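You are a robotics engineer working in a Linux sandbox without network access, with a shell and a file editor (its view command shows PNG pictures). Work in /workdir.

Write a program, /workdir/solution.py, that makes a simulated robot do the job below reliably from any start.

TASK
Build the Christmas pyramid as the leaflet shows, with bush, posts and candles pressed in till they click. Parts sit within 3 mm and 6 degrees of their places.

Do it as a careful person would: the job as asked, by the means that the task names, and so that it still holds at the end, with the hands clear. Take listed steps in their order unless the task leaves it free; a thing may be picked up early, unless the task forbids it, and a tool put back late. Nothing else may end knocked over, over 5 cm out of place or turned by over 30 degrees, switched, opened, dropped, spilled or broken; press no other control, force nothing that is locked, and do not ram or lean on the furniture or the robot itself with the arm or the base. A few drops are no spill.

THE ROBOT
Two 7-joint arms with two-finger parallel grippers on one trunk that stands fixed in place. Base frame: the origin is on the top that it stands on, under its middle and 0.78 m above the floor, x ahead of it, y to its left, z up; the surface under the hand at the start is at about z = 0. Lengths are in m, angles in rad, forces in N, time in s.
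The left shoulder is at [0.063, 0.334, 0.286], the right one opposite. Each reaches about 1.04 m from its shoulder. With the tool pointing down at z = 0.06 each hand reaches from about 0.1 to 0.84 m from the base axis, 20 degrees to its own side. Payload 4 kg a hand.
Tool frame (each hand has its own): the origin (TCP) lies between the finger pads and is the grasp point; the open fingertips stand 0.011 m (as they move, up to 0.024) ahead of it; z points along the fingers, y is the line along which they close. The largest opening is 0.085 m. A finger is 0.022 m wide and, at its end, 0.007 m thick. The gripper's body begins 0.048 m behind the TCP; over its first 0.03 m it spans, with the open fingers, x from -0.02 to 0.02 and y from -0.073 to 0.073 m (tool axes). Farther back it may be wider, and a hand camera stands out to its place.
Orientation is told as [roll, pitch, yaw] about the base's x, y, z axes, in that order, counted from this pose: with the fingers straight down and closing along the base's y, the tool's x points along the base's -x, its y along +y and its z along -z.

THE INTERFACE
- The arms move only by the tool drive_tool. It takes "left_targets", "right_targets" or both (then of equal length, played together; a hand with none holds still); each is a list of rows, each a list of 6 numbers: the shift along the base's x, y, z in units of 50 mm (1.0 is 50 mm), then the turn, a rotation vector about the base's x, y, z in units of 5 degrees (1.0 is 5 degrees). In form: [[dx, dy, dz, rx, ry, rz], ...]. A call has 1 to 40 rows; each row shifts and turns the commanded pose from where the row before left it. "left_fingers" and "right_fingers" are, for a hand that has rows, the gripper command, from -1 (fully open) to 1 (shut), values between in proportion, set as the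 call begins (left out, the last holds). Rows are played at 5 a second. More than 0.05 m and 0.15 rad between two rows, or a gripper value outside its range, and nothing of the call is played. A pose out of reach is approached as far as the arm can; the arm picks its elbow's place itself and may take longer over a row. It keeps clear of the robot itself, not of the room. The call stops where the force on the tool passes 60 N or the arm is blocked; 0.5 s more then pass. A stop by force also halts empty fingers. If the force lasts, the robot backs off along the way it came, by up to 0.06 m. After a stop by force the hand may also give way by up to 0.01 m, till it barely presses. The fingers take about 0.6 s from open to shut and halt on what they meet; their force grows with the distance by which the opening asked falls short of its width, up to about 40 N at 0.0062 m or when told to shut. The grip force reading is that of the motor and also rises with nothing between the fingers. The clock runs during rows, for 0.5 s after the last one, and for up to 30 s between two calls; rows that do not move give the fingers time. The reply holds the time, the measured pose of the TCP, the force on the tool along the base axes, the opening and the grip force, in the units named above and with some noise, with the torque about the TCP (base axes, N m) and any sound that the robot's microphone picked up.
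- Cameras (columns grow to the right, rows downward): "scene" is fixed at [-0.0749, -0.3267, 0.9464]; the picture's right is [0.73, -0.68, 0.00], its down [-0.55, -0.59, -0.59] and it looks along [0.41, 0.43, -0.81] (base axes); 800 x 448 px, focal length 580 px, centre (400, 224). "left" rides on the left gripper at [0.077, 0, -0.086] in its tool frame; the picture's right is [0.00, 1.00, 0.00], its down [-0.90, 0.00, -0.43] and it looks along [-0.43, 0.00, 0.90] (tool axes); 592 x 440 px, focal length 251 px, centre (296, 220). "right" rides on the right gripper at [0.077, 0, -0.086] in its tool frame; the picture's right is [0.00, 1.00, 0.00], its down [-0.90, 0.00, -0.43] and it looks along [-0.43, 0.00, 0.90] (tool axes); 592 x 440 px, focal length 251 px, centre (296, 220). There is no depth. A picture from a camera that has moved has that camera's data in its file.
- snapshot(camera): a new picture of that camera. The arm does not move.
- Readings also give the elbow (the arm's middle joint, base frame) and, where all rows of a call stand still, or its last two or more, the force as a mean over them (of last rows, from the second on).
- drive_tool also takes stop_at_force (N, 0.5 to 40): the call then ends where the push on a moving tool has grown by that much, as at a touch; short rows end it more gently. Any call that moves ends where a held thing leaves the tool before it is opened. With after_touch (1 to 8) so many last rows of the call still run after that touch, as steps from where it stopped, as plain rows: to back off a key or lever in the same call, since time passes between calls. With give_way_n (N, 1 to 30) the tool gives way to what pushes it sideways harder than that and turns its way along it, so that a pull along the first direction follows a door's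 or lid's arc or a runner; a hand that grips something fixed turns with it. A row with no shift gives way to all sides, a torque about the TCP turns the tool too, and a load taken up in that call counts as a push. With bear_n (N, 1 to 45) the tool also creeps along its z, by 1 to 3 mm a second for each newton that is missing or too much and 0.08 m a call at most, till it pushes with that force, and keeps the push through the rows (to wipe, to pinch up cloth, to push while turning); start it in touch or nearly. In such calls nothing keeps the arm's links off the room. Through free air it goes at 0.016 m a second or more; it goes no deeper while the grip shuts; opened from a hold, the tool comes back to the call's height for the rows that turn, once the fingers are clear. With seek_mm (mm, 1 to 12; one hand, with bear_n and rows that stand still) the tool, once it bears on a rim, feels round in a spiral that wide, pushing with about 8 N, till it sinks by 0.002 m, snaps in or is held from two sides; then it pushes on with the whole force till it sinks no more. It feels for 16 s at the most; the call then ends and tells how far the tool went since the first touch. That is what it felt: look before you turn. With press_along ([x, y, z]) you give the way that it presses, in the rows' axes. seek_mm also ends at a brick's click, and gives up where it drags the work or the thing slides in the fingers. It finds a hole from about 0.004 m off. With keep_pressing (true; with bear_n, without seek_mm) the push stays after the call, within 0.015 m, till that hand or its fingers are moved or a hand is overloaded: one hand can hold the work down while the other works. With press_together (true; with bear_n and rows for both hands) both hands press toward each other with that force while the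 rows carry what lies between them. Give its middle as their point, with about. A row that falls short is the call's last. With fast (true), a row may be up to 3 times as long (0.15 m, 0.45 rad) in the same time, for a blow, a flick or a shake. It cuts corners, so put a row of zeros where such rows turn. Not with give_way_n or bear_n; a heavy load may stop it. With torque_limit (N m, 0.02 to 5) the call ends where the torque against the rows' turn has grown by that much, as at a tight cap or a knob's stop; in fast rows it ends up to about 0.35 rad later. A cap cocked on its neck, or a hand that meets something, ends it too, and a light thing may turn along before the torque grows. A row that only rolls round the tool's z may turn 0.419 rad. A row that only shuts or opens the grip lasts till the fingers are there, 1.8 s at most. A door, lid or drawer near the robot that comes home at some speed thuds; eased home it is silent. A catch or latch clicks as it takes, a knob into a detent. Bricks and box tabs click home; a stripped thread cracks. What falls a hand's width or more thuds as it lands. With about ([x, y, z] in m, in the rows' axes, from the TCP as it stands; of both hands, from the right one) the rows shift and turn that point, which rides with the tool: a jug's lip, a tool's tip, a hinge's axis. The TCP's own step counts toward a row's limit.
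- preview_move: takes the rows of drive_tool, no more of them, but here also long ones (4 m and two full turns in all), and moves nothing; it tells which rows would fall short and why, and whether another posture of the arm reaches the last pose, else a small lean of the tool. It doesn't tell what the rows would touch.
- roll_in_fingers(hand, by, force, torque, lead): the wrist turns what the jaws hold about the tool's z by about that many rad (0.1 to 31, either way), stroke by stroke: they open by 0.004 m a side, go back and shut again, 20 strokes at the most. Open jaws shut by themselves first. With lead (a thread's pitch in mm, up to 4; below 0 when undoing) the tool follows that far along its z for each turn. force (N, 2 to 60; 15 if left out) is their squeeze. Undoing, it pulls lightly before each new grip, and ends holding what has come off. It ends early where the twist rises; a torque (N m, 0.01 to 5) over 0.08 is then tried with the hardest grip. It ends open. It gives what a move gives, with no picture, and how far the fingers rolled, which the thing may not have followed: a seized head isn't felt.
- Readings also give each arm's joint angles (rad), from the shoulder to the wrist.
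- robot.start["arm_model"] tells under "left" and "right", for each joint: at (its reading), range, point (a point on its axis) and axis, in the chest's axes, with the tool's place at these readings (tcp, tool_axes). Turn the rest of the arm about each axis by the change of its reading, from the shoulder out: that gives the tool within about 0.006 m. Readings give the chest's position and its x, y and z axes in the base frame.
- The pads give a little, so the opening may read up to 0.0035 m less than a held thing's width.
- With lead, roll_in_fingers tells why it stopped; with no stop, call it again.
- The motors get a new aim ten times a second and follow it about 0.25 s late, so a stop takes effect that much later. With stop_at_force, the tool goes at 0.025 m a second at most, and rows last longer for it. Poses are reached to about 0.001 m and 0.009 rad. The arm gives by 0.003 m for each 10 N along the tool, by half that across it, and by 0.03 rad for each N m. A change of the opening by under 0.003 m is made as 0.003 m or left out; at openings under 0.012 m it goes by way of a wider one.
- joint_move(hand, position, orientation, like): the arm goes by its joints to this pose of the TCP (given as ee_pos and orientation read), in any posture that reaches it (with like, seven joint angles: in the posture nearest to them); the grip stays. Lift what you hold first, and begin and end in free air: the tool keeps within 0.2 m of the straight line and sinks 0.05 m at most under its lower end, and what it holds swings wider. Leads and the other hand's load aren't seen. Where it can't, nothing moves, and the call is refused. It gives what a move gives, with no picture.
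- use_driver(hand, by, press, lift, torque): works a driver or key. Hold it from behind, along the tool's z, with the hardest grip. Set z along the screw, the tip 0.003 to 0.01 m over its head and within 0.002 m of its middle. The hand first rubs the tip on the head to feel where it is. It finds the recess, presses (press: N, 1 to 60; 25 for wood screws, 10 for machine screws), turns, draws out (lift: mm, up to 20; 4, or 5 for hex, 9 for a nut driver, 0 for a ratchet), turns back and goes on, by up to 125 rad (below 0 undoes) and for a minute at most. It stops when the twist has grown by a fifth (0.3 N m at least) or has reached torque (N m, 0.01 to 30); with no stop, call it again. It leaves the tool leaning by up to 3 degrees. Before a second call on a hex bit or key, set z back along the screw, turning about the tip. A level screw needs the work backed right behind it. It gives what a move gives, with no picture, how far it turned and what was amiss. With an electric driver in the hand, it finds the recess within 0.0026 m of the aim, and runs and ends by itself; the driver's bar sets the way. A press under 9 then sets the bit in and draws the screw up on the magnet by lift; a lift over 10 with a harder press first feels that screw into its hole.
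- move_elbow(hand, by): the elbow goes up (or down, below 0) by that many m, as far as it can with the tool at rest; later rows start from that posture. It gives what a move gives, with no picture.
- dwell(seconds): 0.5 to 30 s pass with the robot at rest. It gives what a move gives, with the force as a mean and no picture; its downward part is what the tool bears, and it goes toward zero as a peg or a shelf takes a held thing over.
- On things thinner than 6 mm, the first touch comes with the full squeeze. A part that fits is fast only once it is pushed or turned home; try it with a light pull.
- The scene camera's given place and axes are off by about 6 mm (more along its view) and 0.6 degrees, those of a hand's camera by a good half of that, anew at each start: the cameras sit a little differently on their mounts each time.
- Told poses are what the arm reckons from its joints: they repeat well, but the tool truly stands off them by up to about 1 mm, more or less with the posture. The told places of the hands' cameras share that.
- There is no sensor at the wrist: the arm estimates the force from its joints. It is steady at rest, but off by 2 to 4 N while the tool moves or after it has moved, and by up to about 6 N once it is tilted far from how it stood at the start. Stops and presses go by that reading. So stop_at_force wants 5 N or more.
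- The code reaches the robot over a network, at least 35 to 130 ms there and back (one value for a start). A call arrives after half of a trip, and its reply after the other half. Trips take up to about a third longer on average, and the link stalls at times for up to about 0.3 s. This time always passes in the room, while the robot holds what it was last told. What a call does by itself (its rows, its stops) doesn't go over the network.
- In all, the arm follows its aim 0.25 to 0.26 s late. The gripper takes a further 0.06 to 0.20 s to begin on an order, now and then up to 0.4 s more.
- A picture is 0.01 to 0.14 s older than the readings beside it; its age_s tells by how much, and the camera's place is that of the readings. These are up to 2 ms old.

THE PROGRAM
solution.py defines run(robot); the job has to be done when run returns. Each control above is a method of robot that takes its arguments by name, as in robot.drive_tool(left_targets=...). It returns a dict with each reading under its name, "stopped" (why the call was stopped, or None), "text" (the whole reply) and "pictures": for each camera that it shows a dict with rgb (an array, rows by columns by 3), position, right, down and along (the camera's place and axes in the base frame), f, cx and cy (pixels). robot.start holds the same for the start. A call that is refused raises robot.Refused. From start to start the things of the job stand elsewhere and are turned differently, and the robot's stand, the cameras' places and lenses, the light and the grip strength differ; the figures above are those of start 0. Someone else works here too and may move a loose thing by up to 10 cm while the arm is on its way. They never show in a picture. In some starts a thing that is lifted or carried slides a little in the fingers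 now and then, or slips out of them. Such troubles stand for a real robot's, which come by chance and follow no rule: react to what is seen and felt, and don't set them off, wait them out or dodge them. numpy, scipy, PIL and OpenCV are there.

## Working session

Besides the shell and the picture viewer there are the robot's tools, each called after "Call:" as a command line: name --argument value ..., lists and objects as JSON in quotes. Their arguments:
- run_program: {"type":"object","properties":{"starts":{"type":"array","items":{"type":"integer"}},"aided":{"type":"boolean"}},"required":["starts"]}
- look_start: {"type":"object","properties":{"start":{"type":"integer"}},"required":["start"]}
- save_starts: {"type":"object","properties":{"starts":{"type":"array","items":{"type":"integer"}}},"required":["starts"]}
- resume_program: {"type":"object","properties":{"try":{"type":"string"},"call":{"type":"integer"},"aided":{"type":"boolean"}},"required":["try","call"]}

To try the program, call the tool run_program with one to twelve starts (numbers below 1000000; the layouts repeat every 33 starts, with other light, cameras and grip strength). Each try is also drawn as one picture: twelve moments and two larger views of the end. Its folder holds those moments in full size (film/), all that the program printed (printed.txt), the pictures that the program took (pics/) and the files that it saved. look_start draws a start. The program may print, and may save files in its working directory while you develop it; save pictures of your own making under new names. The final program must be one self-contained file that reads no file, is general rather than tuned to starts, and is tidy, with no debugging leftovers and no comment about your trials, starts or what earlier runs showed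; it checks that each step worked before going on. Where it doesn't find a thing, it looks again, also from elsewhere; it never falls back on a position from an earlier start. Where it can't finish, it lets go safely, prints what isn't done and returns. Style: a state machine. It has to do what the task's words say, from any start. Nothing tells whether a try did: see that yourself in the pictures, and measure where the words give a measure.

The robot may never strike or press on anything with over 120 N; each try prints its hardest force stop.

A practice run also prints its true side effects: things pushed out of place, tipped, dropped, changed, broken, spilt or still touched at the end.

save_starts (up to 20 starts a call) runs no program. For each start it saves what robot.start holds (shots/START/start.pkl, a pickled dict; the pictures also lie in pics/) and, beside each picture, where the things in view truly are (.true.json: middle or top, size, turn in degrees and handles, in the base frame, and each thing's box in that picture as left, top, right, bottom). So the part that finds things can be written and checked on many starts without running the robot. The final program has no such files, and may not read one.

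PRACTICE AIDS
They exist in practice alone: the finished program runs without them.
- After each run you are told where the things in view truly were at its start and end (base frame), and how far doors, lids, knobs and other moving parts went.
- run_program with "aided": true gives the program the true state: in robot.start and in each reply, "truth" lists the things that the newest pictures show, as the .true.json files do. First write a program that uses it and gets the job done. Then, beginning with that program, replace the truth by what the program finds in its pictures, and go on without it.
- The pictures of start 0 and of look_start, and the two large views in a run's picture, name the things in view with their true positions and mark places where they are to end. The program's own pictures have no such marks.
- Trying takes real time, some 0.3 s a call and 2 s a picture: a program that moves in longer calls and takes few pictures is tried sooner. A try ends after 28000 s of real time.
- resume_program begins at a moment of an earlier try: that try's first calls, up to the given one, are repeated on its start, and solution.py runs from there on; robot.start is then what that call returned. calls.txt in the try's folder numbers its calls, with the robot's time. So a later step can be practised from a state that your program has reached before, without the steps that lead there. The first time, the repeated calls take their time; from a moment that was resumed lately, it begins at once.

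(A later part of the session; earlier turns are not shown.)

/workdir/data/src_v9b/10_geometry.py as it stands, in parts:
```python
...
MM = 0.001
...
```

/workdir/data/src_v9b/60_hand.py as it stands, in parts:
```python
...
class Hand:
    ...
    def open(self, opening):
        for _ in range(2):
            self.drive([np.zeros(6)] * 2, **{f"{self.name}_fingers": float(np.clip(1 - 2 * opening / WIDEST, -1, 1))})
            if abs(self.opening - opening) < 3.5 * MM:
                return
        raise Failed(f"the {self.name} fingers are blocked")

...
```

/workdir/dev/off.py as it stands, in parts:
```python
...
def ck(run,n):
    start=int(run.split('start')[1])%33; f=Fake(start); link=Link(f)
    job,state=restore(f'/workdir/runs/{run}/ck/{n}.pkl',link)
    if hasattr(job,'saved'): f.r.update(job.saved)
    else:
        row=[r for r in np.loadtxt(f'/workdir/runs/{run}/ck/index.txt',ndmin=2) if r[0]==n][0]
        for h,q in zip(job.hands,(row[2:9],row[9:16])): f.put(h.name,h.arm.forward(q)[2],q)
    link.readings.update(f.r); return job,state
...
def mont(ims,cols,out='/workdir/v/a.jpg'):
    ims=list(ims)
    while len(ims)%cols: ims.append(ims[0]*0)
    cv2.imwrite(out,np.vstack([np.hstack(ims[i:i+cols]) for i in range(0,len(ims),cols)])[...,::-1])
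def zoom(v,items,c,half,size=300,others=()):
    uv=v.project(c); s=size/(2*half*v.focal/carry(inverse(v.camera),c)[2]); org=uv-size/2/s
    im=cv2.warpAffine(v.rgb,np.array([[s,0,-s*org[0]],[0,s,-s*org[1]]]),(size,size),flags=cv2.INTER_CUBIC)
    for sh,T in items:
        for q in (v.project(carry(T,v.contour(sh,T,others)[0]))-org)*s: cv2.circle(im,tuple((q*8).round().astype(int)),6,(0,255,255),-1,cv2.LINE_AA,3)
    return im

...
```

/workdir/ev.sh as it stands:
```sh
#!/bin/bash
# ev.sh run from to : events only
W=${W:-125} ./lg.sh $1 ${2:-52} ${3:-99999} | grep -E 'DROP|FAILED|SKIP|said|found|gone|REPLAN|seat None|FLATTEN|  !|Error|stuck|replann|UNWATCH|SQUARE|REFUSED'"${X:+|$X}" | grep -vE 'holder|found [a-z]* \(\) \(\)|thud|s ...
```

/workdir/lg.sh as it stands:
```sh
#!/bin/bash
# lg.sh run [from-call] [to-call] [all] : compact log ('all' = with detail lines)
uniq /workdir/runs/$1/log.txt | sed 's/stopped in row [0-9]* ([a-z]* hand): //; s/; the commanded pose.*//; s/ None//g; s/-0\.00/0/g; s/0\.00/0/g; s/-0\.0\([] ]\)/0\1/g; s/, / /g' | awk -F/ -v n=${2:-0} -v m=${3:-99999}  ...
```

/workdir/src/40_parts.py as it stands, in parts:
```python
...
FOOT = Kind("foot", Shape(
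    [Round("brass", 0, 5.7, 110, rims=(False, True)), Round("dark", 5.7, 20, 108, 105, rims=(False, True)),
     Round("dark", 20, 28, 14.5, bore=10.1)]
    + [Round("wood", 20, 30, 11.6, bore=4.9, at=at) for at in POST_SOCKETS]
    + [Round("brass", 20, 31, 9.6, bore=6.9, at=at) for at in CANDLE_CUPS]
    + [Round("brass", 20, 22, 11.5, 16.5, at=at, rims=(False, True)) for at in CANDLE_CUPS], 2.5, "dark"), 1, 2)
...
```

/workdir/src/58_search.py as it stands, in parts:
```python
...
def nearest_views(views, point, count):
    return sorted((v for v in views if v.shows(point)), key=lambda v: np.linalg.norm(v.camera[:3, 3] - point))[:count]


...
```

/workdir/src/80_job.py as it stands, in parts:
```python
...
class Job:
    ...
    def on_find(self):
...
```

Call:
run_program --starts '[300,301,302,303,304,305,306,307,308,309,310,311]'

```text
start 300: the program ran to its end; ended at 1526 s after 904 calls; force stops 0; side effects: none; picture: runs/035_start300/film.png
truly, at the start (base frame, m): pyramid foot middle [0.36, 0.12, 0.025], turned -90.0 degrees; steel spindle middle [0.47, -0.13, 0.097], turned -90.0 degrees; white turntable middle [0.43, -0.251, 0.023], turned 88.0 degrees; turned spruce middle [0.402, -0.032, 0.038], turned -90.0 degrees; turned spruce middle [0.402, -0.084, 0.038], turned -90.0 degrees; turned spruce middle [0.218, -0.136, 0.038], turned -163.0 degrees; cross beam middle [0.076, 0.179, 0.006], turned -101.0 degrees; red hub middle [0.455, 0.27, 0.027], turned -90.0 degrees; wooden vane middle [0.253, 0.416, 0.022], turned -90.0 degrees; wooden vane middle [0.253, 0.35, 0.022], turned -90.0 degrees; wooden vane middle [0.413, 0.482, 0.022], turned -90.0 degrees; wooden vane middle [0.413, 0.416, 0.022], turned -90.0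 degrees; wooden vane middle [0.377, 0.586, 0.007], turned 64.0 degrees; brass bush middle [0.349, 0.261, 0.021], turned -43.0 degrees; turned post middle [0.47, -0.01, 0.083], turned -90.0 degrees; turned post middle [0.47, -0.07, 0.083], turned -90.0 degrees
truly, at the end (base frame, m): pyramid foot middle [0.361, 0.121, 0.025], turned -90.0 degrees; white turntable middle [0.361, 0.121, 0.071], turned -90.0 degrees; turned spruce middle [0.325, 0.121, 0.092], turned -90.0 degrees; turned spruce middle [0.379, 0.09, 0.092], turned 116.0 degrees; turned spruce middle [0.047, -0.265, 0.011], turned -70.0 degrees; cross beam middle [0.361, 0.12, 0.167], turned 90.0 degrees; red hub middle [0.361, 0.121, 0.202], turned -91.0 degrees; wooden vane middle [0.326, 0.062, 0.201], turned 149.0 degrees; wooden vane middle [0.394, 0.061, 0.201], turned -151.0 degrees; wooden vane middle [0.328, 0.18, 0.202], turned 29.0 degrees; wooden vane middle [0.429, 0.12, 0.201], turned -91.0 degrees; wooden vane middle [0.293, 0.121, 0.201], turned 89.0 degrees; wooden vane middle [0.396, 0.179, 0.201], turned -31.0 degrees; turned post middle [0.361, 0.189, 0.103], turned -74.0 degrees; turned post middle [0.361, 0.053, 0.103], turned -76.0 degrees; pyramid candle middle [0.43, 0.067, 0.065], turned -103.0 degrees
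skipped spruce
the pyramid is built
cpu 228 real 2401

start 301: the program ran to its end; ended at 1947 s after 1077 calls; force stops 0; side effects: none; picture: runs/035_start301/film.png
truly, at the start (base frame, m): pyramid foot middle [0.36, -0.08, 0.025], turned -90.0 degrees; steel spindle middle [0.47, -0.33, 0.097], turned -90.0 degrees; white turntable middle [0.222, -0.422, 0.023], turned 128.0 degrees; turned spruce middle [0.372, -0.218, 0.038], turned 11.0 degrees; turned spruce middle [0.377, -0.29, 0.038], turned -165.0 degrees; turned spruce middle [0.493, -0.429, 0.038], turned 133.0 degrees; cross beam middle [0.18, -0.086, 0.015], turned 91.0 degrees; red hub middle [0.455, 0.07, 0.027], turned -90.0 degrees; wooden vane middle [0.339, 0.369, 0.007], turned 74.0 degrees; wooden vane middle [0.253, 0.216, 0.022], turned -90.0 degrees; wooden vane middle [0.253, 0.15, 0.022], turned -90.0 degrees; wooden vane middle [0.175, 0.299, 0.012], turned -60.0 degrees; wooden vane middle [0.413, 0.216, 0.022], turned -90.0 degrees; wooden vane middle [0.413, 0.15, 0.022], turned -90.0 degrees; brass bush middle [0.259, 0.097, 0.021], turned -136.0 degrees; turned post middle [0.47, -0.21, 0.083], turned -90.0 degrees
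truly, at the end (base frame, m): pyramid foot middle [0.36, -0.08, 0.025], turned -90.0 degrees; white turntable middle [0.36, -0.08, 0.071], turned 29.0 degrees; turned spruce middle [0.378, -0.112, 0.092], turned -156.0 degrees; turned spruce middle [0.325, -0.08, 0.092], turned 140.0 degrees; turned spruce middle [0.063, -0.007, 0.011], turned 167.0 degrees; cross beam middle [0.457, 0.013, 0.022], turned 129.0 degrees; red hub middle [0.358, -0.083, 0.202], turned -28.0 degrees; wooden vane middle [0.326, -0.143, 0.199], turned 152.0 degrees; wooden vane middle [0.29, -0.086, 0.2], turned 92.0 degrees; wooden vane middle [0.394, -0.14, 0.2], turned -148.0 degrees; wooden vane middle [0.321, -0.025, 0.202], turned 32.0 degrees; wooden vane middle [0.426, -0.08, 0.202], turned -88.0 degrees; wooden vane middle [0.39, -0.022, 0.203], turned -28.0 degrees; turned post middle [0.36, -0.012, 0.103], turned -91.0 degrees; turned post middle [0.361, -0.148, 0.103], turned 54.0 degrees; pyramid candle middle [0.43, -0.025, 0.065], turned -13.0 degrees
solution.py:2193: UserWarning: Gimbal lock detected. Setting third angle to zero since it is not possible to uniquely determine all angles.
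  state = getattr(self, "on_" + (state if self.strain < 1.1 else State.FINISH).name.lower())()
skipped beam
the pyramid is built
cpu 286 real 2946

start 302: the program ran to its end; ended at 1654 s after 980 calls; force stops 0; side effects: none; picture: runs/035_start302/film.png
truly, at the start (base frame, m): pyramid foot middle [0.36, 0.12, 0.025], turned -90.0 degrees; steel spindle middle [0.47, -0.13, 0.097], turned -90.0 degrees; white turntable middle [0.195, -0.115, 0.023], turned -35.0 degrees; turned spruce middle [0.402, -0.032, 0.038], turned -90.0 degrees; turned spruce middle [0.402, -0.084, 0.038], turned -90.0 degrees; turned spruce middle [0.554, -0.193, 0.011], turned 83.0 degrees; cross beam middle [0.19, 0.22, 0.015], turned -90.0 degrees; red hub middle [0.455, 0.27, 0.027], turned -90.0 degrees; wooden vane middle [0.186, 0.569, 0.007], turned 136.0 degrees; wooden vane middle [0.253, 0.416, 0.022], turned -90.0 degrees; wooden vane middle [0.253, 0.35, 0.022], turned -90.0 degrees; wooden vane middle [0.517, 0.424, 0.01], turned 9.0 degrees; wooden vane middle [0.413, 0.416, 0.022], turned -90.0 degrees; wooden vane middle [0.413, 0.35, 0.022], turned -90.0 degrees; brass bush middle [0.294, 0.268, 0.021], turned 139.0 degrees; turned post middle [0.47, -0.01, 0.083], turned -90.0 degrees
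truly, at the end (base frame, m): pyramid foot middle [0.36, 0.121, 0.025], turned -90.0 degrees; white turntable middle [0.36, 0.12, 0.071], turned 30.0 degrees; turned spruce middle [0.324, 0.12, 0.092], turned -87.0 degrees; turned spruce middle [0.378, 0.089, 0.092], turned 120.0 degrees; cross beam middle [0.361, 0.12, 0.167], turned -90.0 degrees; red hub middle [0.36, 0.12, 0.202], turned 149.0 degrees; wooden vane middle [0.396, 0.178, 0.201], turned -31.0 degrees; wooden vane middle [0.393, 0.061, 0.201], turned -151.0 degrees; wooden vane middle [0.328, 0.18, 0.202], turned 29.0 degrees; wooden vane middle [0.428, 0.119, 0.201], turned -91.0 degrees; wooden vane middle [0.325, 0.062, 0.201], turned 149.0 degrees; wooden vane middle [0.292, 0.121, 0.201], turned 89.0 degrees; turned post middle [0.36, 0.189, 0.103], turned -87.0 degrees; turned post middle [0.36, 0.053, 0.103], turned -46.0 degrees; pyramid candle middle [0.291, 0.175, 0.065], turned -4.0 degrees; pyramid candle middle [0.291, 0.066, 0.065], turned 31.0 degrees
solution.py:2193: UserWarning: Gimbal lock detected. Setting third angle to zero since it is not possible to uniquely determine all angles.
  state = getattr(self, "on_" + (state if self.strain < 1.1 else State.FINISH).name.lower())()
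the pyramid is built
cpu 206 real 2540

start 303: the program ran to its end; ended at 1606 s after 894 calls; force stops 0; side effects: none; picture: runs/035_start303/film.png
truly, at the start (base frame, m): pyramid foot middle [0.36, -0.08, 0.025], turned -90.0 degrees; steel spindle middle [0.47, -0.33, 0.097], turned -90.0 degrees; white turntable middle [0.518, -0.421, 0.021], turned 81.0 degrees; turned spruce middle [0.402, -0.232, 0.038], turned -90.0 degrees; turned spruce middle [0.402, -0.284, 0.038], turned -90.0 degrees; turned spruce middle [0.264, -0.527, 0.011], turned -151.0 degrees; cross beam middle [0.114, -0.1, 0.006], turned -93.0 degrees; red hub middle [0.455, 0.07, 0.027], turned -90.0 degrees; wooden vane middle [0.176, 0.394, 0.007], turned 76.0 degrees; wooden vane middle [0.253, 0.216, 0.022], turned -90.0 degrees; wooden vane middle [0.253, 0.15, 0.022], turned -90.0 degrees; wooden vane middle [0.309, 0.368, 0.007], turned 65.0 degrees; wooden vane middle [0.413, 0.216, 0.022], turned -90.0 degrees; wooden vane middle [0.413, 0.15, 0.022], turned -90.0 degrees; brass bush middle [0.287, 0.101, 0.021], turned 44.0 degrees; turned post middle [0.47, -0.21, 0.083], turned -90.0 degrees
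truly, at the end (base frame, m): pyramid foot middle [0.36, -0.08, 0.025], turned -90.0 degrees; steel spindle middle [0.361, -0.08, 0.12], turned -58.0 degrees; white turntable middle [0.449, -0.257, 0.031], turned 117.0 degrees; turned spruce middle [0.35, -0.207, 0.02], turned -119.0 degrees; turned spruce middle [0.368, -0.308, 0.02], turned -53.0 degrees; turned spruce middle [0.264, -0.527, 0.011], turned -151.0 degrees; cross beam middle [0.361, -0.079, 0.167], turned -90.0 degrees; red hub middle [0.361, -0.08, 0.202], turned -90.0 degrees; wooden vane middle [0.394, -0.139, 0.2], turned -150.0 degrees; wooden vane middle [0.395, -0.021, 0.202], turned -30.0 degrees; wooden vane middle [0.429, -0.08, 0.201], turned -90.0 degrees; wooden vane middle [0.326, -0.021, 0.202], turned 30.0 degrees; wooden vane middle [0.326, -0.139, 0.201], turned 150.0 degrees; wooden vane middle [0.293, -0.079, 0.201], turned 90.0 degrees; turned post middle [0.36, -0.011, 0.103], turned -107.0 degrees; turned post middle [0.361, -0.148, 0.103], turned 172.0 degrees
skipped turntable
the pyramid is built
cpu 233 real 2354

start 304: the program ran to its end; ended at 1842 s after 960 calls; force stops 1, the hardest at 60 N; side effects: none; picture: runs/035_start304/film.png
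truly, at the start (base frame, m): pyramid foot middle [0.36, -0.08, 0.025], turned -90.0 degrees; steel spindle middle [0.47, -0.33, 0.097], turned -90.0 degrees; white turntable middle [0.442, -0.423, 0.023], turned -90.0 degrees; turned spruce middle [0.402, -0.232, 0.038], turned -90.0 degrees; turned spruce middle [0.421, -0.289, 0.038], turned -91.0 degrees; turned spruce middle [0.22, -0.415, 0.038], turned -128.0 degrees; cross beam middle [0.166, -0.065, 0.015], turned 52.0 degrees; red hub middle [0.455, 0.07, 0.027], turned -90.0 degrees; wooden vane middle [0.253, 0.282, 0.022], turned -90.0 degrees; wooden vane middle [0.253, 0.216, 0.022], turned -90.0 degrees; wooden vane middle [0.253, 0.15, 0.022], turned -90.0 degrees; wooden vane middle [0.413, 0.282, 0.022], turned -90.0 degrees; wooden vane middle [0.252, 0.392, 0.007], turned 48.0 degrees; wooden vane middle [0.413, 0.15, 0.022], turned -90.0 degrees; brass bush middle [0.266, 0.102, 0.021], turned -168.0 degrees; turned post middle [0.47, -0.21, 0.083], turned -90.0 degrees
truly, at the end (base frame, m): pyramid foot middle [0.36, -0.08, 0.025], turned -90.0 degrees; steel spindle middle [0.361, -0.08, 0.12], turned -43.0 degrees; white turntable middle [0.4, -0.202, 0.026], turned -143.0 degrees; turned spruce middle [0.361, -0.232, 0.021], turned -85.0 degrees; turned spruce middle [0.421, -0.289, 0.038], turned -91.0 degrees; turned spruce middle [0.22, -0.415, 0.038], turned -128.0 degrees; cross beam middle [0.361, -0.08, 0.167], turned 90.0 degrees; red hub middle [0.362, -0.08, 0.202], turned -86.0 degrees; wooden vane middle [0.43, -0.075, 0.199], turned -86.0 degrees; wooden vane middle [0.324, -0.023, 0.202], turned 34.0 degrees; wooden vane middle [0.392, -0.019, 0.2], turned -26.0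 degrees; wooden vane middle [0.508, 0.035, 0.021], turned -84.0 degrees; wooden vane middle [0.332, -0.141, 0.202], turned 154.0 degrees; wooden vane middle [0.4, -0.136, 0.2], turned -146.0 degrees; brass bush middle [0.36, -0.08, 0.041], turned 104.0 degrees; turned post middle [0.36, -0.012, 0.103], turned -3.0 degrees
skipped turntable
skipped vane
the pyramid is built
cpu 315 real 2696

start 305: the program ran to its end; ended at 966 s after 408 calls; force stops 0; side effects: none; picture: runs/035_start305/film.png
truly, at the start (base frame, m): pyramid foot middle [0.36, 0.12, 0.025], turned -90.0 degrees; steel spindle middle [0.47, -0.13, 0.097], turned -90.0 degrees; white turntable middle [0.206, -0.156, 0.023], turned 85.0 degrees; turned spruce middle [0.402, -0.032, 0.038], turned -90.0 degrees; turned spruce middle [0.402, -0.084, 0.038], turned -90.0 degrees; turned spruce middle [0.528, -0.208, 0.029], turned -104.0 degrees; cross beam middle [0.072, 0.145, 0.006], turned -58.0 degrees; red hub middle [0.455, 0.27, 0.027], turned -90.0 degrees; wooden vane middle [0.253, 0.416, 0.022], turned -90.0 degrees; wooden vane middle [0.253, 0.35, 0.022], turned -90.0 degrees; wooden vane middle [0.413, 0.482, 0.022], turned -90.0 degrees; wooden vane middle [0.416, 0.592, 0.007], turned 47.0 degrees; wooden vane middle [0.491, 0.393, 0.012], turned 59.0 degrees; brass bush middle [0.263, 0.301, 0.021], turned 17.0 degrees; turned post middle [0.47, -0.01, 0.083], turned -90.0 degrees; turned post middle [0.47, -0.07, 0.083], turned -90.0 degrees
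truly, at the end (base frame, m): pyramid foot middle [0.36, 0.12, 0.025], turned -90.0 degrees; steel spindle middle [0.271, -0.038, 0.016], turned -73.0 degrees; white turntable middle [0.206, -0.156, 0.023], turned 85.0 degrees; turned spruce middle [0.402, -0.032, 0.038], turned -90.0 degrees; turned spruce middle [0.402, -0.084, 0.038], turned -90.0 degrees; turned spruce middle [0.528, -0.208, 0.029], turned -104.0 degrees; cross beam middle [0.072, 0.145, 0.006], turned -58.0 degrees; red hub middle [0.455, 0.27, 0.027], turned -90.0 degrees; wooden vane middle [0.253, 0.482, 0.022], turned -90.0 degrees; wooden vane middle [0.253, 0.416, 0.022], turned -90.0 degrees; wooden vane middle [0.253, 0.35, 0.022], turned -90.0 degrees; wooden vane middle [0.413, 0.482, 0.022], turned -90.0 degrees; wooden vane middle [0.416, 0.592, 0.007], turned 47.0 degrees; wooden vane middle [0.491, 0.393, 0.012], turned 59.0 degrees; brass bush middle [0.36, 0.12, 0.041], turned 65.0 degrees; turned post middle [0.36, 0.052, 0.103], turned -81.0 degrees
skipped spindle
the pyramid is built
cpu 587 real 2111

start 306: the program ran to its end; ended at 1756 s after 948 calls; force stops 0; side effects: none; picture: runs/035_start306/film.png
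truly, at the start (base frame, m): pyramid foot middle [0.36, -0.08, 0.025], turned -90.0 degrees; steel spindle middle [0.47, -0.33, 0.097], turned -90.0 degrees; white turntable middle [0.442, -0.423, 0.023], turned -90.0 degrees; turned spruce middle [0.402, -0.232, 0.038], turned -90.0 degrees; turned spruce middle [0.402, -0.284, 0.038], turned -90.0 degrees; turned spruce middle [0.198, -0.331, 0.038], turned -178.0 degrees; cross beam middle [0.169, -0.03, 0.015], turned -126.0 degrees; red hub middle [0.455, 0.07, 0.027], turned -90.0 degrees; wooden vane middle [0.253, 0.282, 0.022], turned -90.0 degrees; wooden vane middle [0.253, 0.216, 0.022], turned -90.0 degrees; wooden vane middle [0.253, 0.15, 0.022], turned -90.0 degrees; wooden vane middle [0.377, 0.315, 0.011], turned -138.0 degrees; wooden vane middle [0.204, 0.385, 0.007], turned 110.0 degrees; wooden vane middle [0.413, 0.15, 0.022], turned -90.0 degrees; brass bush middle [0.325, 0.065, 0.021], turned -88.0 degrees; turned post middle [0.47, -0.21, 0.083], turned -90.0 degrees
truly, at the end (base frame, m): pyramid foot middle [0.36, -0.08, 0.025], turned -90.0 degrees; white turntable middle [0.361, -0.08, 0.071], turned 29.0 degrees; turned spruce middle [0.325, -0.08, 0.092], turned -48.0 degrees; turned spruce middle [0.378, -0.111, 0.092], turned -75.0 degrees; cross beam middle [0.36, -0.08, 0.167], turned -90.0 degrees; red hub middle [0.36, -0.081, 0.202], turned -89.0 degrees; wooden vane middle [0.395, -0.139, 0.201], turned -149.0 degrees; wooden vane middle [0.328, -0.14, 0.2], turned 151.0 degrees; wooden vane middle [0.428, -0.079, 0.202], turned -89.0 degrees; wooden vane middle [0.292, -0.082, 0.201], turned 91.0 degrees; wooden vane middle [0.325, -0.023, 0.201], turned 31.0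 degrees; wooden vane middle [0.393, -0.021, 0.202], turned -29.0 degrees; turned post middle [0.36, -0.012, 0.103], turned -60.0 degrees; turned post middle [0.36, -0.148, 0.103], turned -104.0 degrees; pyramid candle middle [0.134, -0.319, 0.011], turned 132.0 degrees; pyramid candle middle [0.291, -0.025, 0.065], turned 4.0 degrees
solution.py:2193: UserWarning: Gimbal lock detected. Setting third angle to zero since it is not possible to uniquely determine all angles.
  state = getattr(self, "on_" + (state if self.strain < 1.1 else State.FINISH).name.lower())()
skipped candle
the pyramid is built
cpu 266 real 2616

start 307: the program ran to its end; ended at 2476 s after 1309 calls; force stops 0; side effects: none; picture: runs/035_start307/film.png
truly, at the start (base frame, m): pyramid foot middle [0.36, 0.12, 0.025], turned -90.0 degrees; steel spindle middle [0.47, -0.13, 0.097], turned -90.0 degrees; white turntable middle [0.249, -0.119, 0.023], turned 76.0 degrees; turned spruce middle [0.402, -0.032, 0.038], turned -90.0 degrees; turned spruce middle [0.402, -0.084, 0.038], turned -90.0 degrees; turned spruce middle [0.402, -0.136, 0.038], turned -90.0 degrees; cross beam middle [0.151, 0.208, 0.014], turned 25.0 degrees; red hub middle [0.455, 0.27, 0.027], turned -90.0 degrees; wooden vane middle [0.23, 0.563, 0.01], turned 140.0 degrees; wooden vane middle [0.253, 0.416, 0.022], turned -90.0 degrees; wooden vane middle [0.253, 0.35, 0.022], turned -90.0 degrees; wooden vane middle [0.365, 0.58, 0.007], turned -2.0 degrees; wooden vane middle [0.413, 0.416, 0.022], turned -90.0 degrees; wooden vane middle [0.413, 0.35, 0.022], turned -90.0 degrees; brass bush middle [0.309, 0.26, 0.021], turned -23.0 degrees; turned post middle [0.47, -0.01, 0.083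], turned -90.0 degrees
truly, at the end (base frame, m): pyramid foot middle [0.356, 0.113, 0.025], turned -90.0 degrees; steel spindle middle [0.358, 0.114, 0.12], turned -82.0 degrees; white turntable middle [0.357, 0.114, 0.071], turned 148.0 degrees; turned spruce middle [0.374, 0.082, 0.092], turned -14.0 degrees; turned spruce middle [0.321, 0.116, 0.093], turned 170.0 degrees; turned spruce middle [0.376, 0.145, 0.092], turned -168.0 degrees; cross beam middle [0.151, 0.208, 0.014], turned 25.0 degrees; red hub middle [0.359, 0.115, 0.202], turned -150.0 degrees; wooden vane middle [0.325, 0.056, 0.202], turned 150.0 degrees; wooden vane middle [0.393, 0.056, 0.201], turned -150.0 degrees; wooden vane middle [0.325, 0.174, 0.201], turned 30.0 degrees; wooden vane middle [0.393, 0.174, 0.2], turned -30.0 degrees; wooden vane middle [0.291, 0.116, 0.202], turned 90.0 degrees; wooden vane middle [0.427, 0.115, 0.2], turned -90.0 degrees; turned post middle [0.356, 0.181, 0.103], turned -71.0 degrees; turned post middle [0.37, 0.126, 0.073], turned -128.0 degrees
solution.py:2193: UserWarning: Gimbal lock detected. Setting third angle to zero since it is not possible to uniquely determine all angles.
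  state = getattr(self, "on_" + (state if self.strain < 1.1 else State.FINISH).name.lower())()
skipped post
the pyramid is built
cpu 389 real 3855

start 308: the program ran to its end; ended at 757 s after 438 calls; force stops 0; side effects: none; picture: runs/035_start308/film.png
truly, at the start (base frame, m): pyramid foot middle [0.36, -0.03, 0.025], turned -90.0 degrees; steel spindle middle [0.47, -0.28, 0.097], turned -90.0 degrees; white turntable middle [0.485, -0.388, 0.023], turned 5.0 degrees; turned spruce middle [0.38, -0.17, 0.038], turned 114.0 degrees; turned spruce middle [0.402, -0.234, 0.038], turned -90.0 degrees; turned spruce middle [0.196, -0.314, 0.038], turned 18.0 degrees; cross beam middle [0.147, -0.018, 0.013], turned -122.0 degrees; red hub middle [0.465, 0.134, 0.027], turned -4.0 degrees; wooden vane middle [0.212, 0.447, 0.007], turned 34.0 degrees; wooden vane middle [0.253, 0.266, 0.022], turned -90.0 degrees; wooden vane middle [0.253, 0.2, 0.022], turned -90.0 degrees; wooden vane middle [0.43, 0.387, 0.012], turned 170.0 degrees; wooden vane middle [0.413, 0.266, 0.022], turned -90.0 degrees; wooden vane middle [0.413, 0.2, 0.022], turned -90.0 degrees; brass bush middle [0.307, 0.144, 0.021], turned -134.0 degrees; turned post middle [0.47, -0.16, 0.083], turned -90.0 degrees
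truly, at the end (base frame, m): pyramid foot middle [0.36, -0.029, 0.025], turned -90.0 degrees; steel spindle middle [0.47, -0.28, 0.097], turned -90.0 degrees; white turntable middle [0.485, -0.388, 0.023], turned 5.0 degrees; turned spruce middle [0.38, -0.17, 0.038], turned 114.0 degrees; turned spruce middle [0.402, -0.234, 0.038], turned -90.0 degrees; turned spruce middle [0.196, -0.314, 0.038], turned 18.0 degrees; cross beam middle [0.147, -0.018, 0.013], turned -122.0 degrees; red hub middle [0.465, 0.134, 0.027], turned -4.0 degrees; wooden vane middle [0.212, 0.447, 0.007], turned 34.0 degrees; wooden vane middle [0.253, 0.266, 0.022], turned -90.0 degrees; wooden vane middle [0.253, 0.2, 0.022], turned -90.0 degrees; wooden vane middle [0.43, 0.387, 0.012], turned 170.0 degrees; wooden vane middle [0.413, 0.266, 0.022], turned -90.0 degrees; wooden vane middle [0.413, 0.2, 0.022], turned -90.0 degrees; brass bush middle [0.403, -0.081, 0.039], turned -95.0 degrees; turned post middle [0.36, 0.039, 0.103], turned -87.0 degrees
skipped bush
the pyramid is built
cpu 112 real 1315

start 309: the program ran to its end; ended at 937 s after 404 calls; force stops 0; side effects: none; picture: runs/035_start309/film.png
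truly, at the start (base frame, m): pyramid foot middle [0.36, -0.08, 0.025], turned -90.0 degrees; steel spindle middle [0.47, -0.33, 0.097], turned -90.0 degrees; white turntable middle [0.226, -0.413, 0.023], turned -100.0 degrees; turned spruce middle [0.402, -0.232, 0.038], turned -90.0 degrees; turned spruce middle [0.402, -0.284, 0.038], turned -90.0 degrees; turned spruce middle [0.429, -0.45, 0.038], turned -75.0 degrees; cross beam middle [0.156, -0.021, 0.015], turned -47.0 degrees; red hub middle [0.455, 0.07, 0.027], turned -90.0 degrees; wooden vane middle [0.236, 0.354, 0.007], turned 90.0 degrees; wooden vane middle [0.253, 0.216, 0.022], turned -90.0 degrees; wooden vane middle [0.253, 0.15, 0.022], turned -90.0 degrees; wooden vane middle [0.394, 0.309, 0.016], turned 113.0 degrees; wooden vane middle [0.413, 0.216, 0.022], turned -90.0 degrees; wooden vane middle [0.413, 0.15, 0.022], turned -90.0 degrees; brass bush middle [0.328, 0.061, 0.021], turned 121.0 degrees; turned post middle [0.47, -0.21, 0.083], turned -90.0 degrees
truly, at the end (base frame, m): pyramid foot middle [0.361, -0.079, 0.025], turned -90.0 degrees; steel spindle middle [0.471, -0.336, 0.097], turned -96.0 degrees; white turntable middle [0.226, -0.413, 0.023], turned -100.0 degrees; turned spruce middle [0.402, -0.232, 0.038], turned -90.0 degrees; turned spruce middle [0.402, -0.284, 0.038], turned -90.0 degrees; turned spruce middle [0.429, -0.45, 0.038], turned -75.0 degrees; cross beam middle [0.156, -0.021, 0.015], turned -47.0 degrees; red hub middle [0.455, 0.07, 0.027], turned -90.0 degrees; wooden vane middle [0.236, 0.354, 0.007], turned 90.0 degrees; wooden vane middle [0.253, 0.216, 0.022], turned -90.0 degrees; wooden vane middle [0.253, 0.15, 0.022], turned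 -90.0 degrees; wooden vane middle [0.393, 0.31, 0.016], turned 112.0 degrees; wooden vane middle [0.413, 0.216, 0.022], turned -90.0 degrees; wooden vane middle [0.413, 0.15, 0.022], turned -90.0 degrees; brass bush middle [0.361, -0.079, 0.041], turned 137.0 degrees; turned post middle [0.361, -0.147, 0.103], turned -109.0 degrees
skipped spindle
the pyramid is built
cpu 209 real 1724

start 310: the program ran to its end; ended at 1822 s after 844 calls; force stops 0; side effects: none; picture: runs/035_start310/film.png
truly, at the start (base frame, m): pyramid foot middle [0.36, 0.12, 0.025], turned -90.0 degrees; steel spindle middle [0.47, -0.13, 0.097], turned -90.0 degrees; white turntable middle [0.442, -0.223, 0.023], turned -90.0 degrees; turned spruce middle [0.402, -0.032, 0.038], turned -90.0 degrees; turned spruce middle [0.402, -0.084, 0.038], turned -90.0 degrees; turned spruce middle [0.185, -0.138, 0.038], turned -142.0 degrees; cross beam middle [0.19, 0.22, 0.015], turned -90.0 degrees; red hub middle [0.455, 0.27, 0.027], turned -90.0 degrees; wooden vane middle [0.173, 0.578, 0.007], turned 82.0 degrees; wooden vane middle [0.253, 0.416, 0.022], turned -90.0 degrees; wooden vane middle [0.253, 0.35, 0.022], turned -90.0 degrees; wooden vane middle [0.314, 0.567, 0.007], turned 107.0 degrees; wooden vane middle [0.413, 0.416, 0.022], turned -90.0 degrees; wooden vane middle [0.502, 0.576, 0.007], turned 74.0 degrees; brass bush middle [0.314, 0.277, 0.021], turned 93.0 degrees; turned post middle [0.47, -0.01, 0.083], turned -90.0 degrees
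truly, at the end (base frame, m): pyramid foot middle [0.36, 0.12, 0.025], turned -90.0 degrees; white turntable middle [0.36, 0.12, 0.071], turned 29.0 degrees; turned spruce middle [0.378, 0.089, 0.092], turned 118.0 degrees; turned spruce middle [0.324, 0.12, 0.092], turned -67.0 degrees; cross beam middle [0.19, 0.22, 0.015], turned -90.0 degrees; red hub middle [0.36, 0.12, 0.202], turned -150.0 degrees; wooden vane middle [0.394, 0.061, 0.202], turned -150.0 degrees; wooden vane middle [0.326, 0.061, 0.201], turned 150.0 degrees; wooden vane middle [0.326, 0.179, 0.2], turned 30.0 degrees; wooden vane middle [0.292, 0.12, 0.2], turned 90.0 degrees; wooden vane middle [0.428, 0.119, 0.202], turned -90.0 degrees; wooden vane middle [0.394, 0.179, 0.201], turned -30.0 degrees; turned post middle [0.495, 0.181, 0.018], turned 171.0 degrees; turned post middle [0.36, 0.188, 0.103], turned -58.0 degrees; pyramid candle middle [0.43, 0.066, 0.065], turned 33.0 degrees; pyramid candle middle [0.43, 0.174, 0.065], turned 20.0 degrees
skipped post
the pyramid is built
cpu 722 real 3146

start 311: the program ran to its end; ended at 941 s after 404 calls; force stops 0; side effects: none; picture: runs/035_start311/film.png
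truly, at the start (base frame, m): pyramid foot middle [0.36, 0.12, 0.025], turned -90.0 degrees; steel spindle middle [0.47, -0.13, 0.097], turned -90.0 degrees; white turntable middle [0.442, -0.223, 0.023], turned -90.0 degrees; turned spruce middle [0.382, -0.019, 0.038], turned -105.0 degrees; turned spruce middle [0.374, -0.074, 0.038], turned 140.0 degrees; turned spruce middle [0.269, -0.11, 0.038], turned -79.0 degrees; cross beam middle [0.166, 0.175, 0.015], turned 97.0 degrees; red hub middle [0.391, 0.275, 0.027], turned -94.0 degrees; wooden vane middle [0.185, 0.506, 0.015], turned -178.0 degrees; wooden vane middle [0.253, 0.416, 0.022], turned -90.0 degrees; wooden vane middle [0.253, 0.35, 0.022], turned -90.0 degrees; wooden vane middle [0.334, 0.562, 0.01], turned 134.0 degrees; wooden vane middle [0.413, 0.416, 0.022], turned -90.0 degrees; wooden vane middle [0.413, 0.35, 0.022], turned -90.0 degrees; brass bush middle [0.27, 0.275, 0.021], turned -90.0 degrees; turned post middle [0.47, -0.01, 0.083], turned -90.0 degrees
truly, at the end (base frame, m): pyramid foot middle [0.36, 0.12, 0.025], turned -90.0 degrees; steel spindle middle [0.149, 0.07, 0.012], turned 87.0 degrees; white turntable middle [0.442, -0.223, 0.023], turned -90.0 degrees; turned spruce middle [0.382, -0.019, 0.038], turned -105.0 degrees; turned spruce middle [0.374, -0.074, 0.038], turned 140.0 degrees; turned spruce middle [0.269, -0.11, 0.038], turned -79.0 degrees; cross beam middle [0.166, 0.175, 0.015], turned 97.0 degrees; red hub middle [0.391, 0.275, 0.027], turned -94.0 degrees; wooden vane middle [0.184, 0.506, 0.015], turned -178.0 degrees; wooden vane middle [0.253, 0.416, 0.022], turned -90.0 degrees; wooden vane middle [0.253, 0.35, 0.022], turned -90.0 degrees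; wooden vane middle [0.334, 0.562, 0.01], turned 134.0 degrees; wooden vane middle [0.413, 0.416, 0.022], turned -90.0 degrees; wooden vane middle [0.413, 0.35, 0.022], turned -90.0 degrees; brass bush middle [0.36, 0.12, 0.041], turned -72.0 degrees; turned post middle [0.36, 0.052, 0.103], turned -70.0 degrees
skipped spindle
the pyramid is built
cpu 327 real 1835
```

```bash
cd /workdir; for s in 300 301 302 303 304 305 306 307 308 309 310 311; do echo "$s: $(grep -hE 'DROP|SKIP' runs/035_start$s/log.txt | awk '{split($1,a,"/"); printf "%s%s@%s ", ($2=="SKIP"?"SKIP-":""), $3, a[1]}')"; done; X=PLAN W=150 ./ev.sh 035_start308 50 110;  X=PLAN W=150 ./ev.sh 035_start309 80 170
```

```text
300: bush@63 turntable@162 SKIP-spruce@378 beam@464 hub@663 
301: post@316 beam@392 SKIP-beam@636 hub@777 
302: bush@62 spindle@124 turntable@243 beam@506 vane@889 
303: bush@62 turntable@184 SKIP-turntable@314 candle@465 hub@619 
304: bush@71 turntable@196 SKIP-turntable@321 beam@406 vane@656 vane@752 SKIP-vane@944 
305: spindle@96 SKIP-spindle@155 post@198 candle@353 
306: spindle@97 SKIP-candle@674 hub@686 
307: turntable@191 post@360 SKIP-post@851 vane@1057 
308: SKIP-bush@197 post@242 
309: spindle@105 SKIP-spindle@170 candle@315 
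310: turntable@125 post@306 SKIP-post@406 hub@560 vane@738 
311: spindle@96 SKIP-spindle@167 post@209 
50/90 found turntable (0.65 0.18) ((485 -388 8 0 0 35))
50/90 found hub (0.55 0.21) ((465 134 8 0 0 27))
50/90 found beam (0.77 0.30) ((147 -18 6 5 5 -123))
50/90 found post (0.53 0.46 0.26) ((470 -160 9 0 0 -1) (471 -220 8 0 0 -11))
50/90 found spindle (0.61 0.25) ((471 -280 8 0 0 0))
50/90 found candle (0.76 0.74 0.71 0.69 0.17) ((335 -260 8 0 1 -17) (335 -325 8 0 0 11) (335 -195 9 0 0 13) (335 -390 8 0 0 -4))
50/90 found spruce (0.54 0.54 0.48) ((196 -314 9 0 0 2) (402 -234 8 0 0 0) (380 -170 9 0 0 -1))
50/90 found vane (0.75 0.74 0.74 0.69 0.66 0.65 0.25) ((205 264 8 -3 3 0) (365 264 8 -3 3 0) (205 199 9 -3 4 0) (364 198 9 -2 4 0) (382 395 3 -84 -8 -
50/90 found bush (0.77 0.13) ((306 145 9 4 3 -5))
50/90 PLAN bush right seat 0 cost 0.06 1.75 
60/135   ! joint_move stopped (right hand): the held thing left the tool
92/182 PLAN spindle right seat 0 cost 0.07 0.02 
105/202 DROP spindle [470.5 -329.5 188.0 0.3 0.1 -123.3]
116/231 found spindle (0.53 0.51) ((509 -262 12 -107 79 -17))
116/231 said no way to take a spindle to its place
   x6
170/480 SKIP spindle
170/480 PLAN post right seat 1 cost 0.03 0.05 
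```

```bash
cd /workdir && W=150 ./lg.sh 035_start308 58 200 | grep -v holder | head -40; W=150 ./lg.sh 035_start309 105 135 | grep -v holder | head; python3 v/t40.py 035_start308 62 63 64 65 66 67 68 69 2>&1 | tail -1; cat v/t40.py
```

```text
60/135   ! joint_move stopped (right hand): the held thing left the tool
61/137 FAILED ALIGN the bush slipped out
70/165 found bush () ()
91/197 found bush () ()
113/240 found bush () ()
134/278 found bush () ()
155/315 found bush (0.08 0.07) ((261 -111 19 -99 89 -60))
176/356 found bush (0.08) ((255 -103 19 84 89 118))
197/395 found bush (0.09) ((252 -96 19 -98 89 -81))
197/395 SKIP bush
197/395 PLAN post right seat 1 cost 0.08 0.05 grasp (0 0 109 0 0 0) take (471 -220 117 0 0 120) 32 put (359 -99 138 0 0 -150) 32
105/202 DROP spindle [470.5 -329.5 188.0 0.3 0.1 -123.3]
106/203   ! drive_tool thud
107/205 FAILED ALIGN the spindle slipped out
116/231 found spindle (0.31 0.24) ((542 -128 0 0 0 4))
116/231 found spindle (0.53 0.51) ((509 -262 12 -107 79 -17))
116/231 said no way to take a spindle to its place
125/279 said no way to take a spindle to its place
134/317 said no way to take a spindle to its place
import sys; sys.path.insert(0,"/workdir")
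from dev.off import *
run=sys.argv[1]; names=pic_names(run); ims=[]
for c in map(int,sys.argv[2:]):
    k=min(names,key=lambda n:abs(n-c)); im=pic(run,names[k])['rgb']; im=cv2.resize(im,(592,440)); cv2.putText(im,f'{k} {names[k]}',(5,20),0,.7,(255,255,0),2); ims.append(im)
mont(ims,2)
```

View /workdir/v/a.jpg

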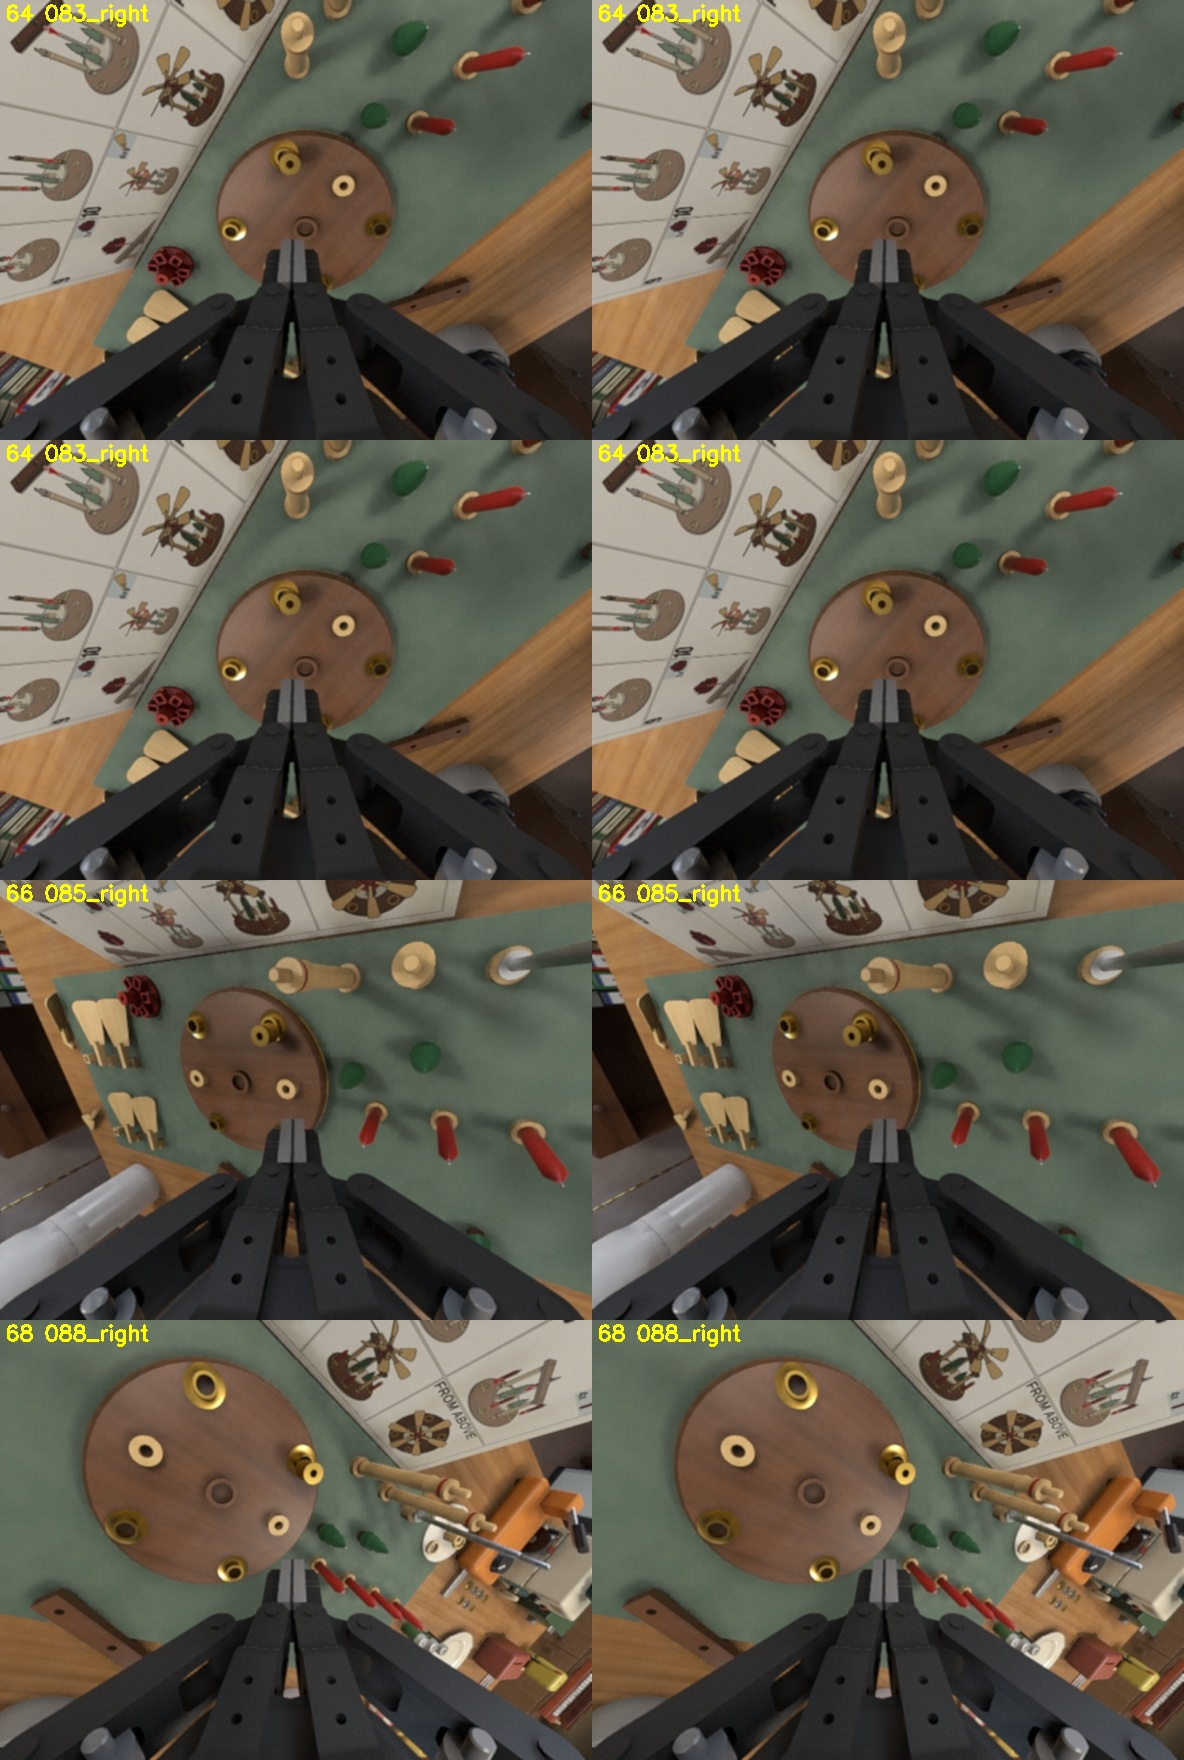

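```bash
cd /workdir && cat > v/t45.py <<'E'
# run:ck:x,y,z,half ... : one row of 4 crops per case, with the loose parts of the next kind drawn
exec(open('/workdir/dev/off.py').read())
def log(*a,**k): pass
ims=[]
for a in sys.argv[1:]:
    run,n,c=a.split(':'); job,st=ck(run,int(n)); views=job.views; c=np.array(c.split(','),float)*MM
    if st.name=='FIND': job.on_find()
    items=[t.body for t in job.world.things if not t.parent and t.kind is not FOOT and math.dist(t.middle,c[:3])<c[3]+.03]
    vs=nearest_views(views,c[:3],4); row=[zoom(v,items if k%2 else [],c[:3],c[3]) for k,v in enumerate(vs)]
    ims+=row+[np.zeros((300,300,3),np.uint8)]*(4-len(row))
mont(ims,4)
E
for s in 303 304 305 310 311; do echo == $s; W=130 ./ev.sh 035_start$s 60 | head -14; done
```

```text
== 303
62/141 DROP bush [364.4 -112.3 76.1 0.1 0.1 -100.5]
73/171 found bush (0.47 0.16) ((373 -114 39 91 85 87))
184/358 DROP turntable [497.9 -236.7 245.4 -3.9 -4.4 -116.1]
199/393 gone post 0.08 658.91 [470.1 -269.4 9.1 0.0 0.0 -1.1]
199/393 gone post 0.07 667.24 [469.8 -210.0 8.9 -0.1 0.0 -1.2]
199/393 found post (0.41 0.37 0.28) ((472 -210 10 -3 -15 -19) (470 -271 10 -2 -16 4))
207/428 found post (0.46 0.40 0.23) ((471 -210 10 -6 -14 -5) (471 -270 10 0 -17 -1))
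228/467 found post (0.42 0.27) ((471 -270 10 0 -17 -1))
314/654 SKIP turntable
358/729 FAILED GRASP the fingers missed the post
371/749   ! drive_tool the force on the tool changed by as much as was asked
371/749 FAILED GRASP the right hand ended 7 mm and 1 degrees short
393/788 REPLAN 1 0.01 (358 -149 144 0 2 -150)
465/887 DROP candle [377.7 -315.2 138.1 0.0 0.2 166.7]
== 304
60/149 found spruce (0.53) ((422 -290 9 0 0 -10))
71/171 DROP bush [292.2 73.7 64.6 -3.5 0.1 -103.0]
82/198 found bush (0.48 0.24) ((283 77 17 79 70 -118))
87/211 gone vane 0.06 482.33 [209.6 145.2 12.8 2.4 2.9 -0.4]
112/268 REFUSED it found no way there; nothing moved
196/400 DROP turntable [424.6 -190.6 218.7 -0.4 3.1 179.3]
207/425 gone post 0.13 694.13 [471.3 -210.1 8.2 0.1 0.1 -1.5]
207/425 gone spruce 0.01 413.10 [402.7 -231.9 8.5 0 0.0 -0.3]
207/425 found post (0.40 0.17) ((470 -210 9 11 12 12))
215/460 found post (0.46 0.22) ((470 -209 10 3 15 -21))
321/681 SKIP turntable
396/795 replanning (0 0.16)
406/809 DROP beam [258.5 -84.6 148.1 -0.7 0.2 -105.8]
417/839 found beam (0.73 0.41) ((218 -88 10 9 0 105))
== 305
96/198 DROP spindle [361.1 14.1 128.3 -0.2 -0.2 -176.3]
107/221 found spindle (0.61 0.52) ((507 177 13 -10 89 -101))
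107/221 said no way to take a spindle to its place
   x6
155/542 SKIP spindle
198/626 DROP post [428.3 97.4 92.0 0.1 0 117.8]
211/655 found post (0.53 0.15) ((426 95 29 0 0 -3))
353/872 DROP candle [334.4 160.8 234.7 0.0 -0.1 166.7]
363/889 found candle (0.88 0.39) ((335 161 31 1 0 5))
== 310
125/260 DROP turntable [429.9 -203.6 55.3 0.1 0.0 -107.8]
136/291 found turntable (0.85 0.22) ((429 -204 9 0 0 12))
306/582 DROP post [432.6 109.7 103.4 0.0 0.1 -49.8]
320/616 found post (0.77 0.23) ((483 109 18 100 89 -179))
354/670 said no way to take a post to its place
   x6
406/1008 SKIP post
424/1077 REPLAN 1 0.03 (426 70 82 0 0 135)
481/1171 replanning (0.01 0)
560/1290 DROP hub [369.4 198.1 238.0 -0.2 -0.3 120.2]
573/1323 found hub (0.60 0.30) ((485 346 8 0 0 23))
738/1594 DROP vane [267.5 549.4 38.6 -2.2 7.2 144.4]
749/1619 found vane (0.74 0.28) ((257 534 1 -35 9 129))
788/1702 FAILED GRASP the fingers missed the vane
== 311
96/194 DROP spindle [295.1 93.4 101.3 0.0 -0.1 174.9]
107/220 found spindle (0.66 0.56) ((508 121 13 116 85 27))
107/220 said no way to take a spindle to its place
   x6
167/551 SKIP spindle
209/634 DROP post [355.0 201.6 88.6 0.0 0 119.8]
220/664 found post (0.69 0.23) ((373 231 38 91 62 13))
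```

```bash
cd /workdir && python3 v/t45.py 035_start305:107:507,90,13,110 035_start305:107:271,-38,16,100 035_start310:320:495,181,18,90 035_start303:199:449,-257,31,90 035_start304:207:400,-202,26,90 2>&1 | tail -3
```

```text
(no output)
```

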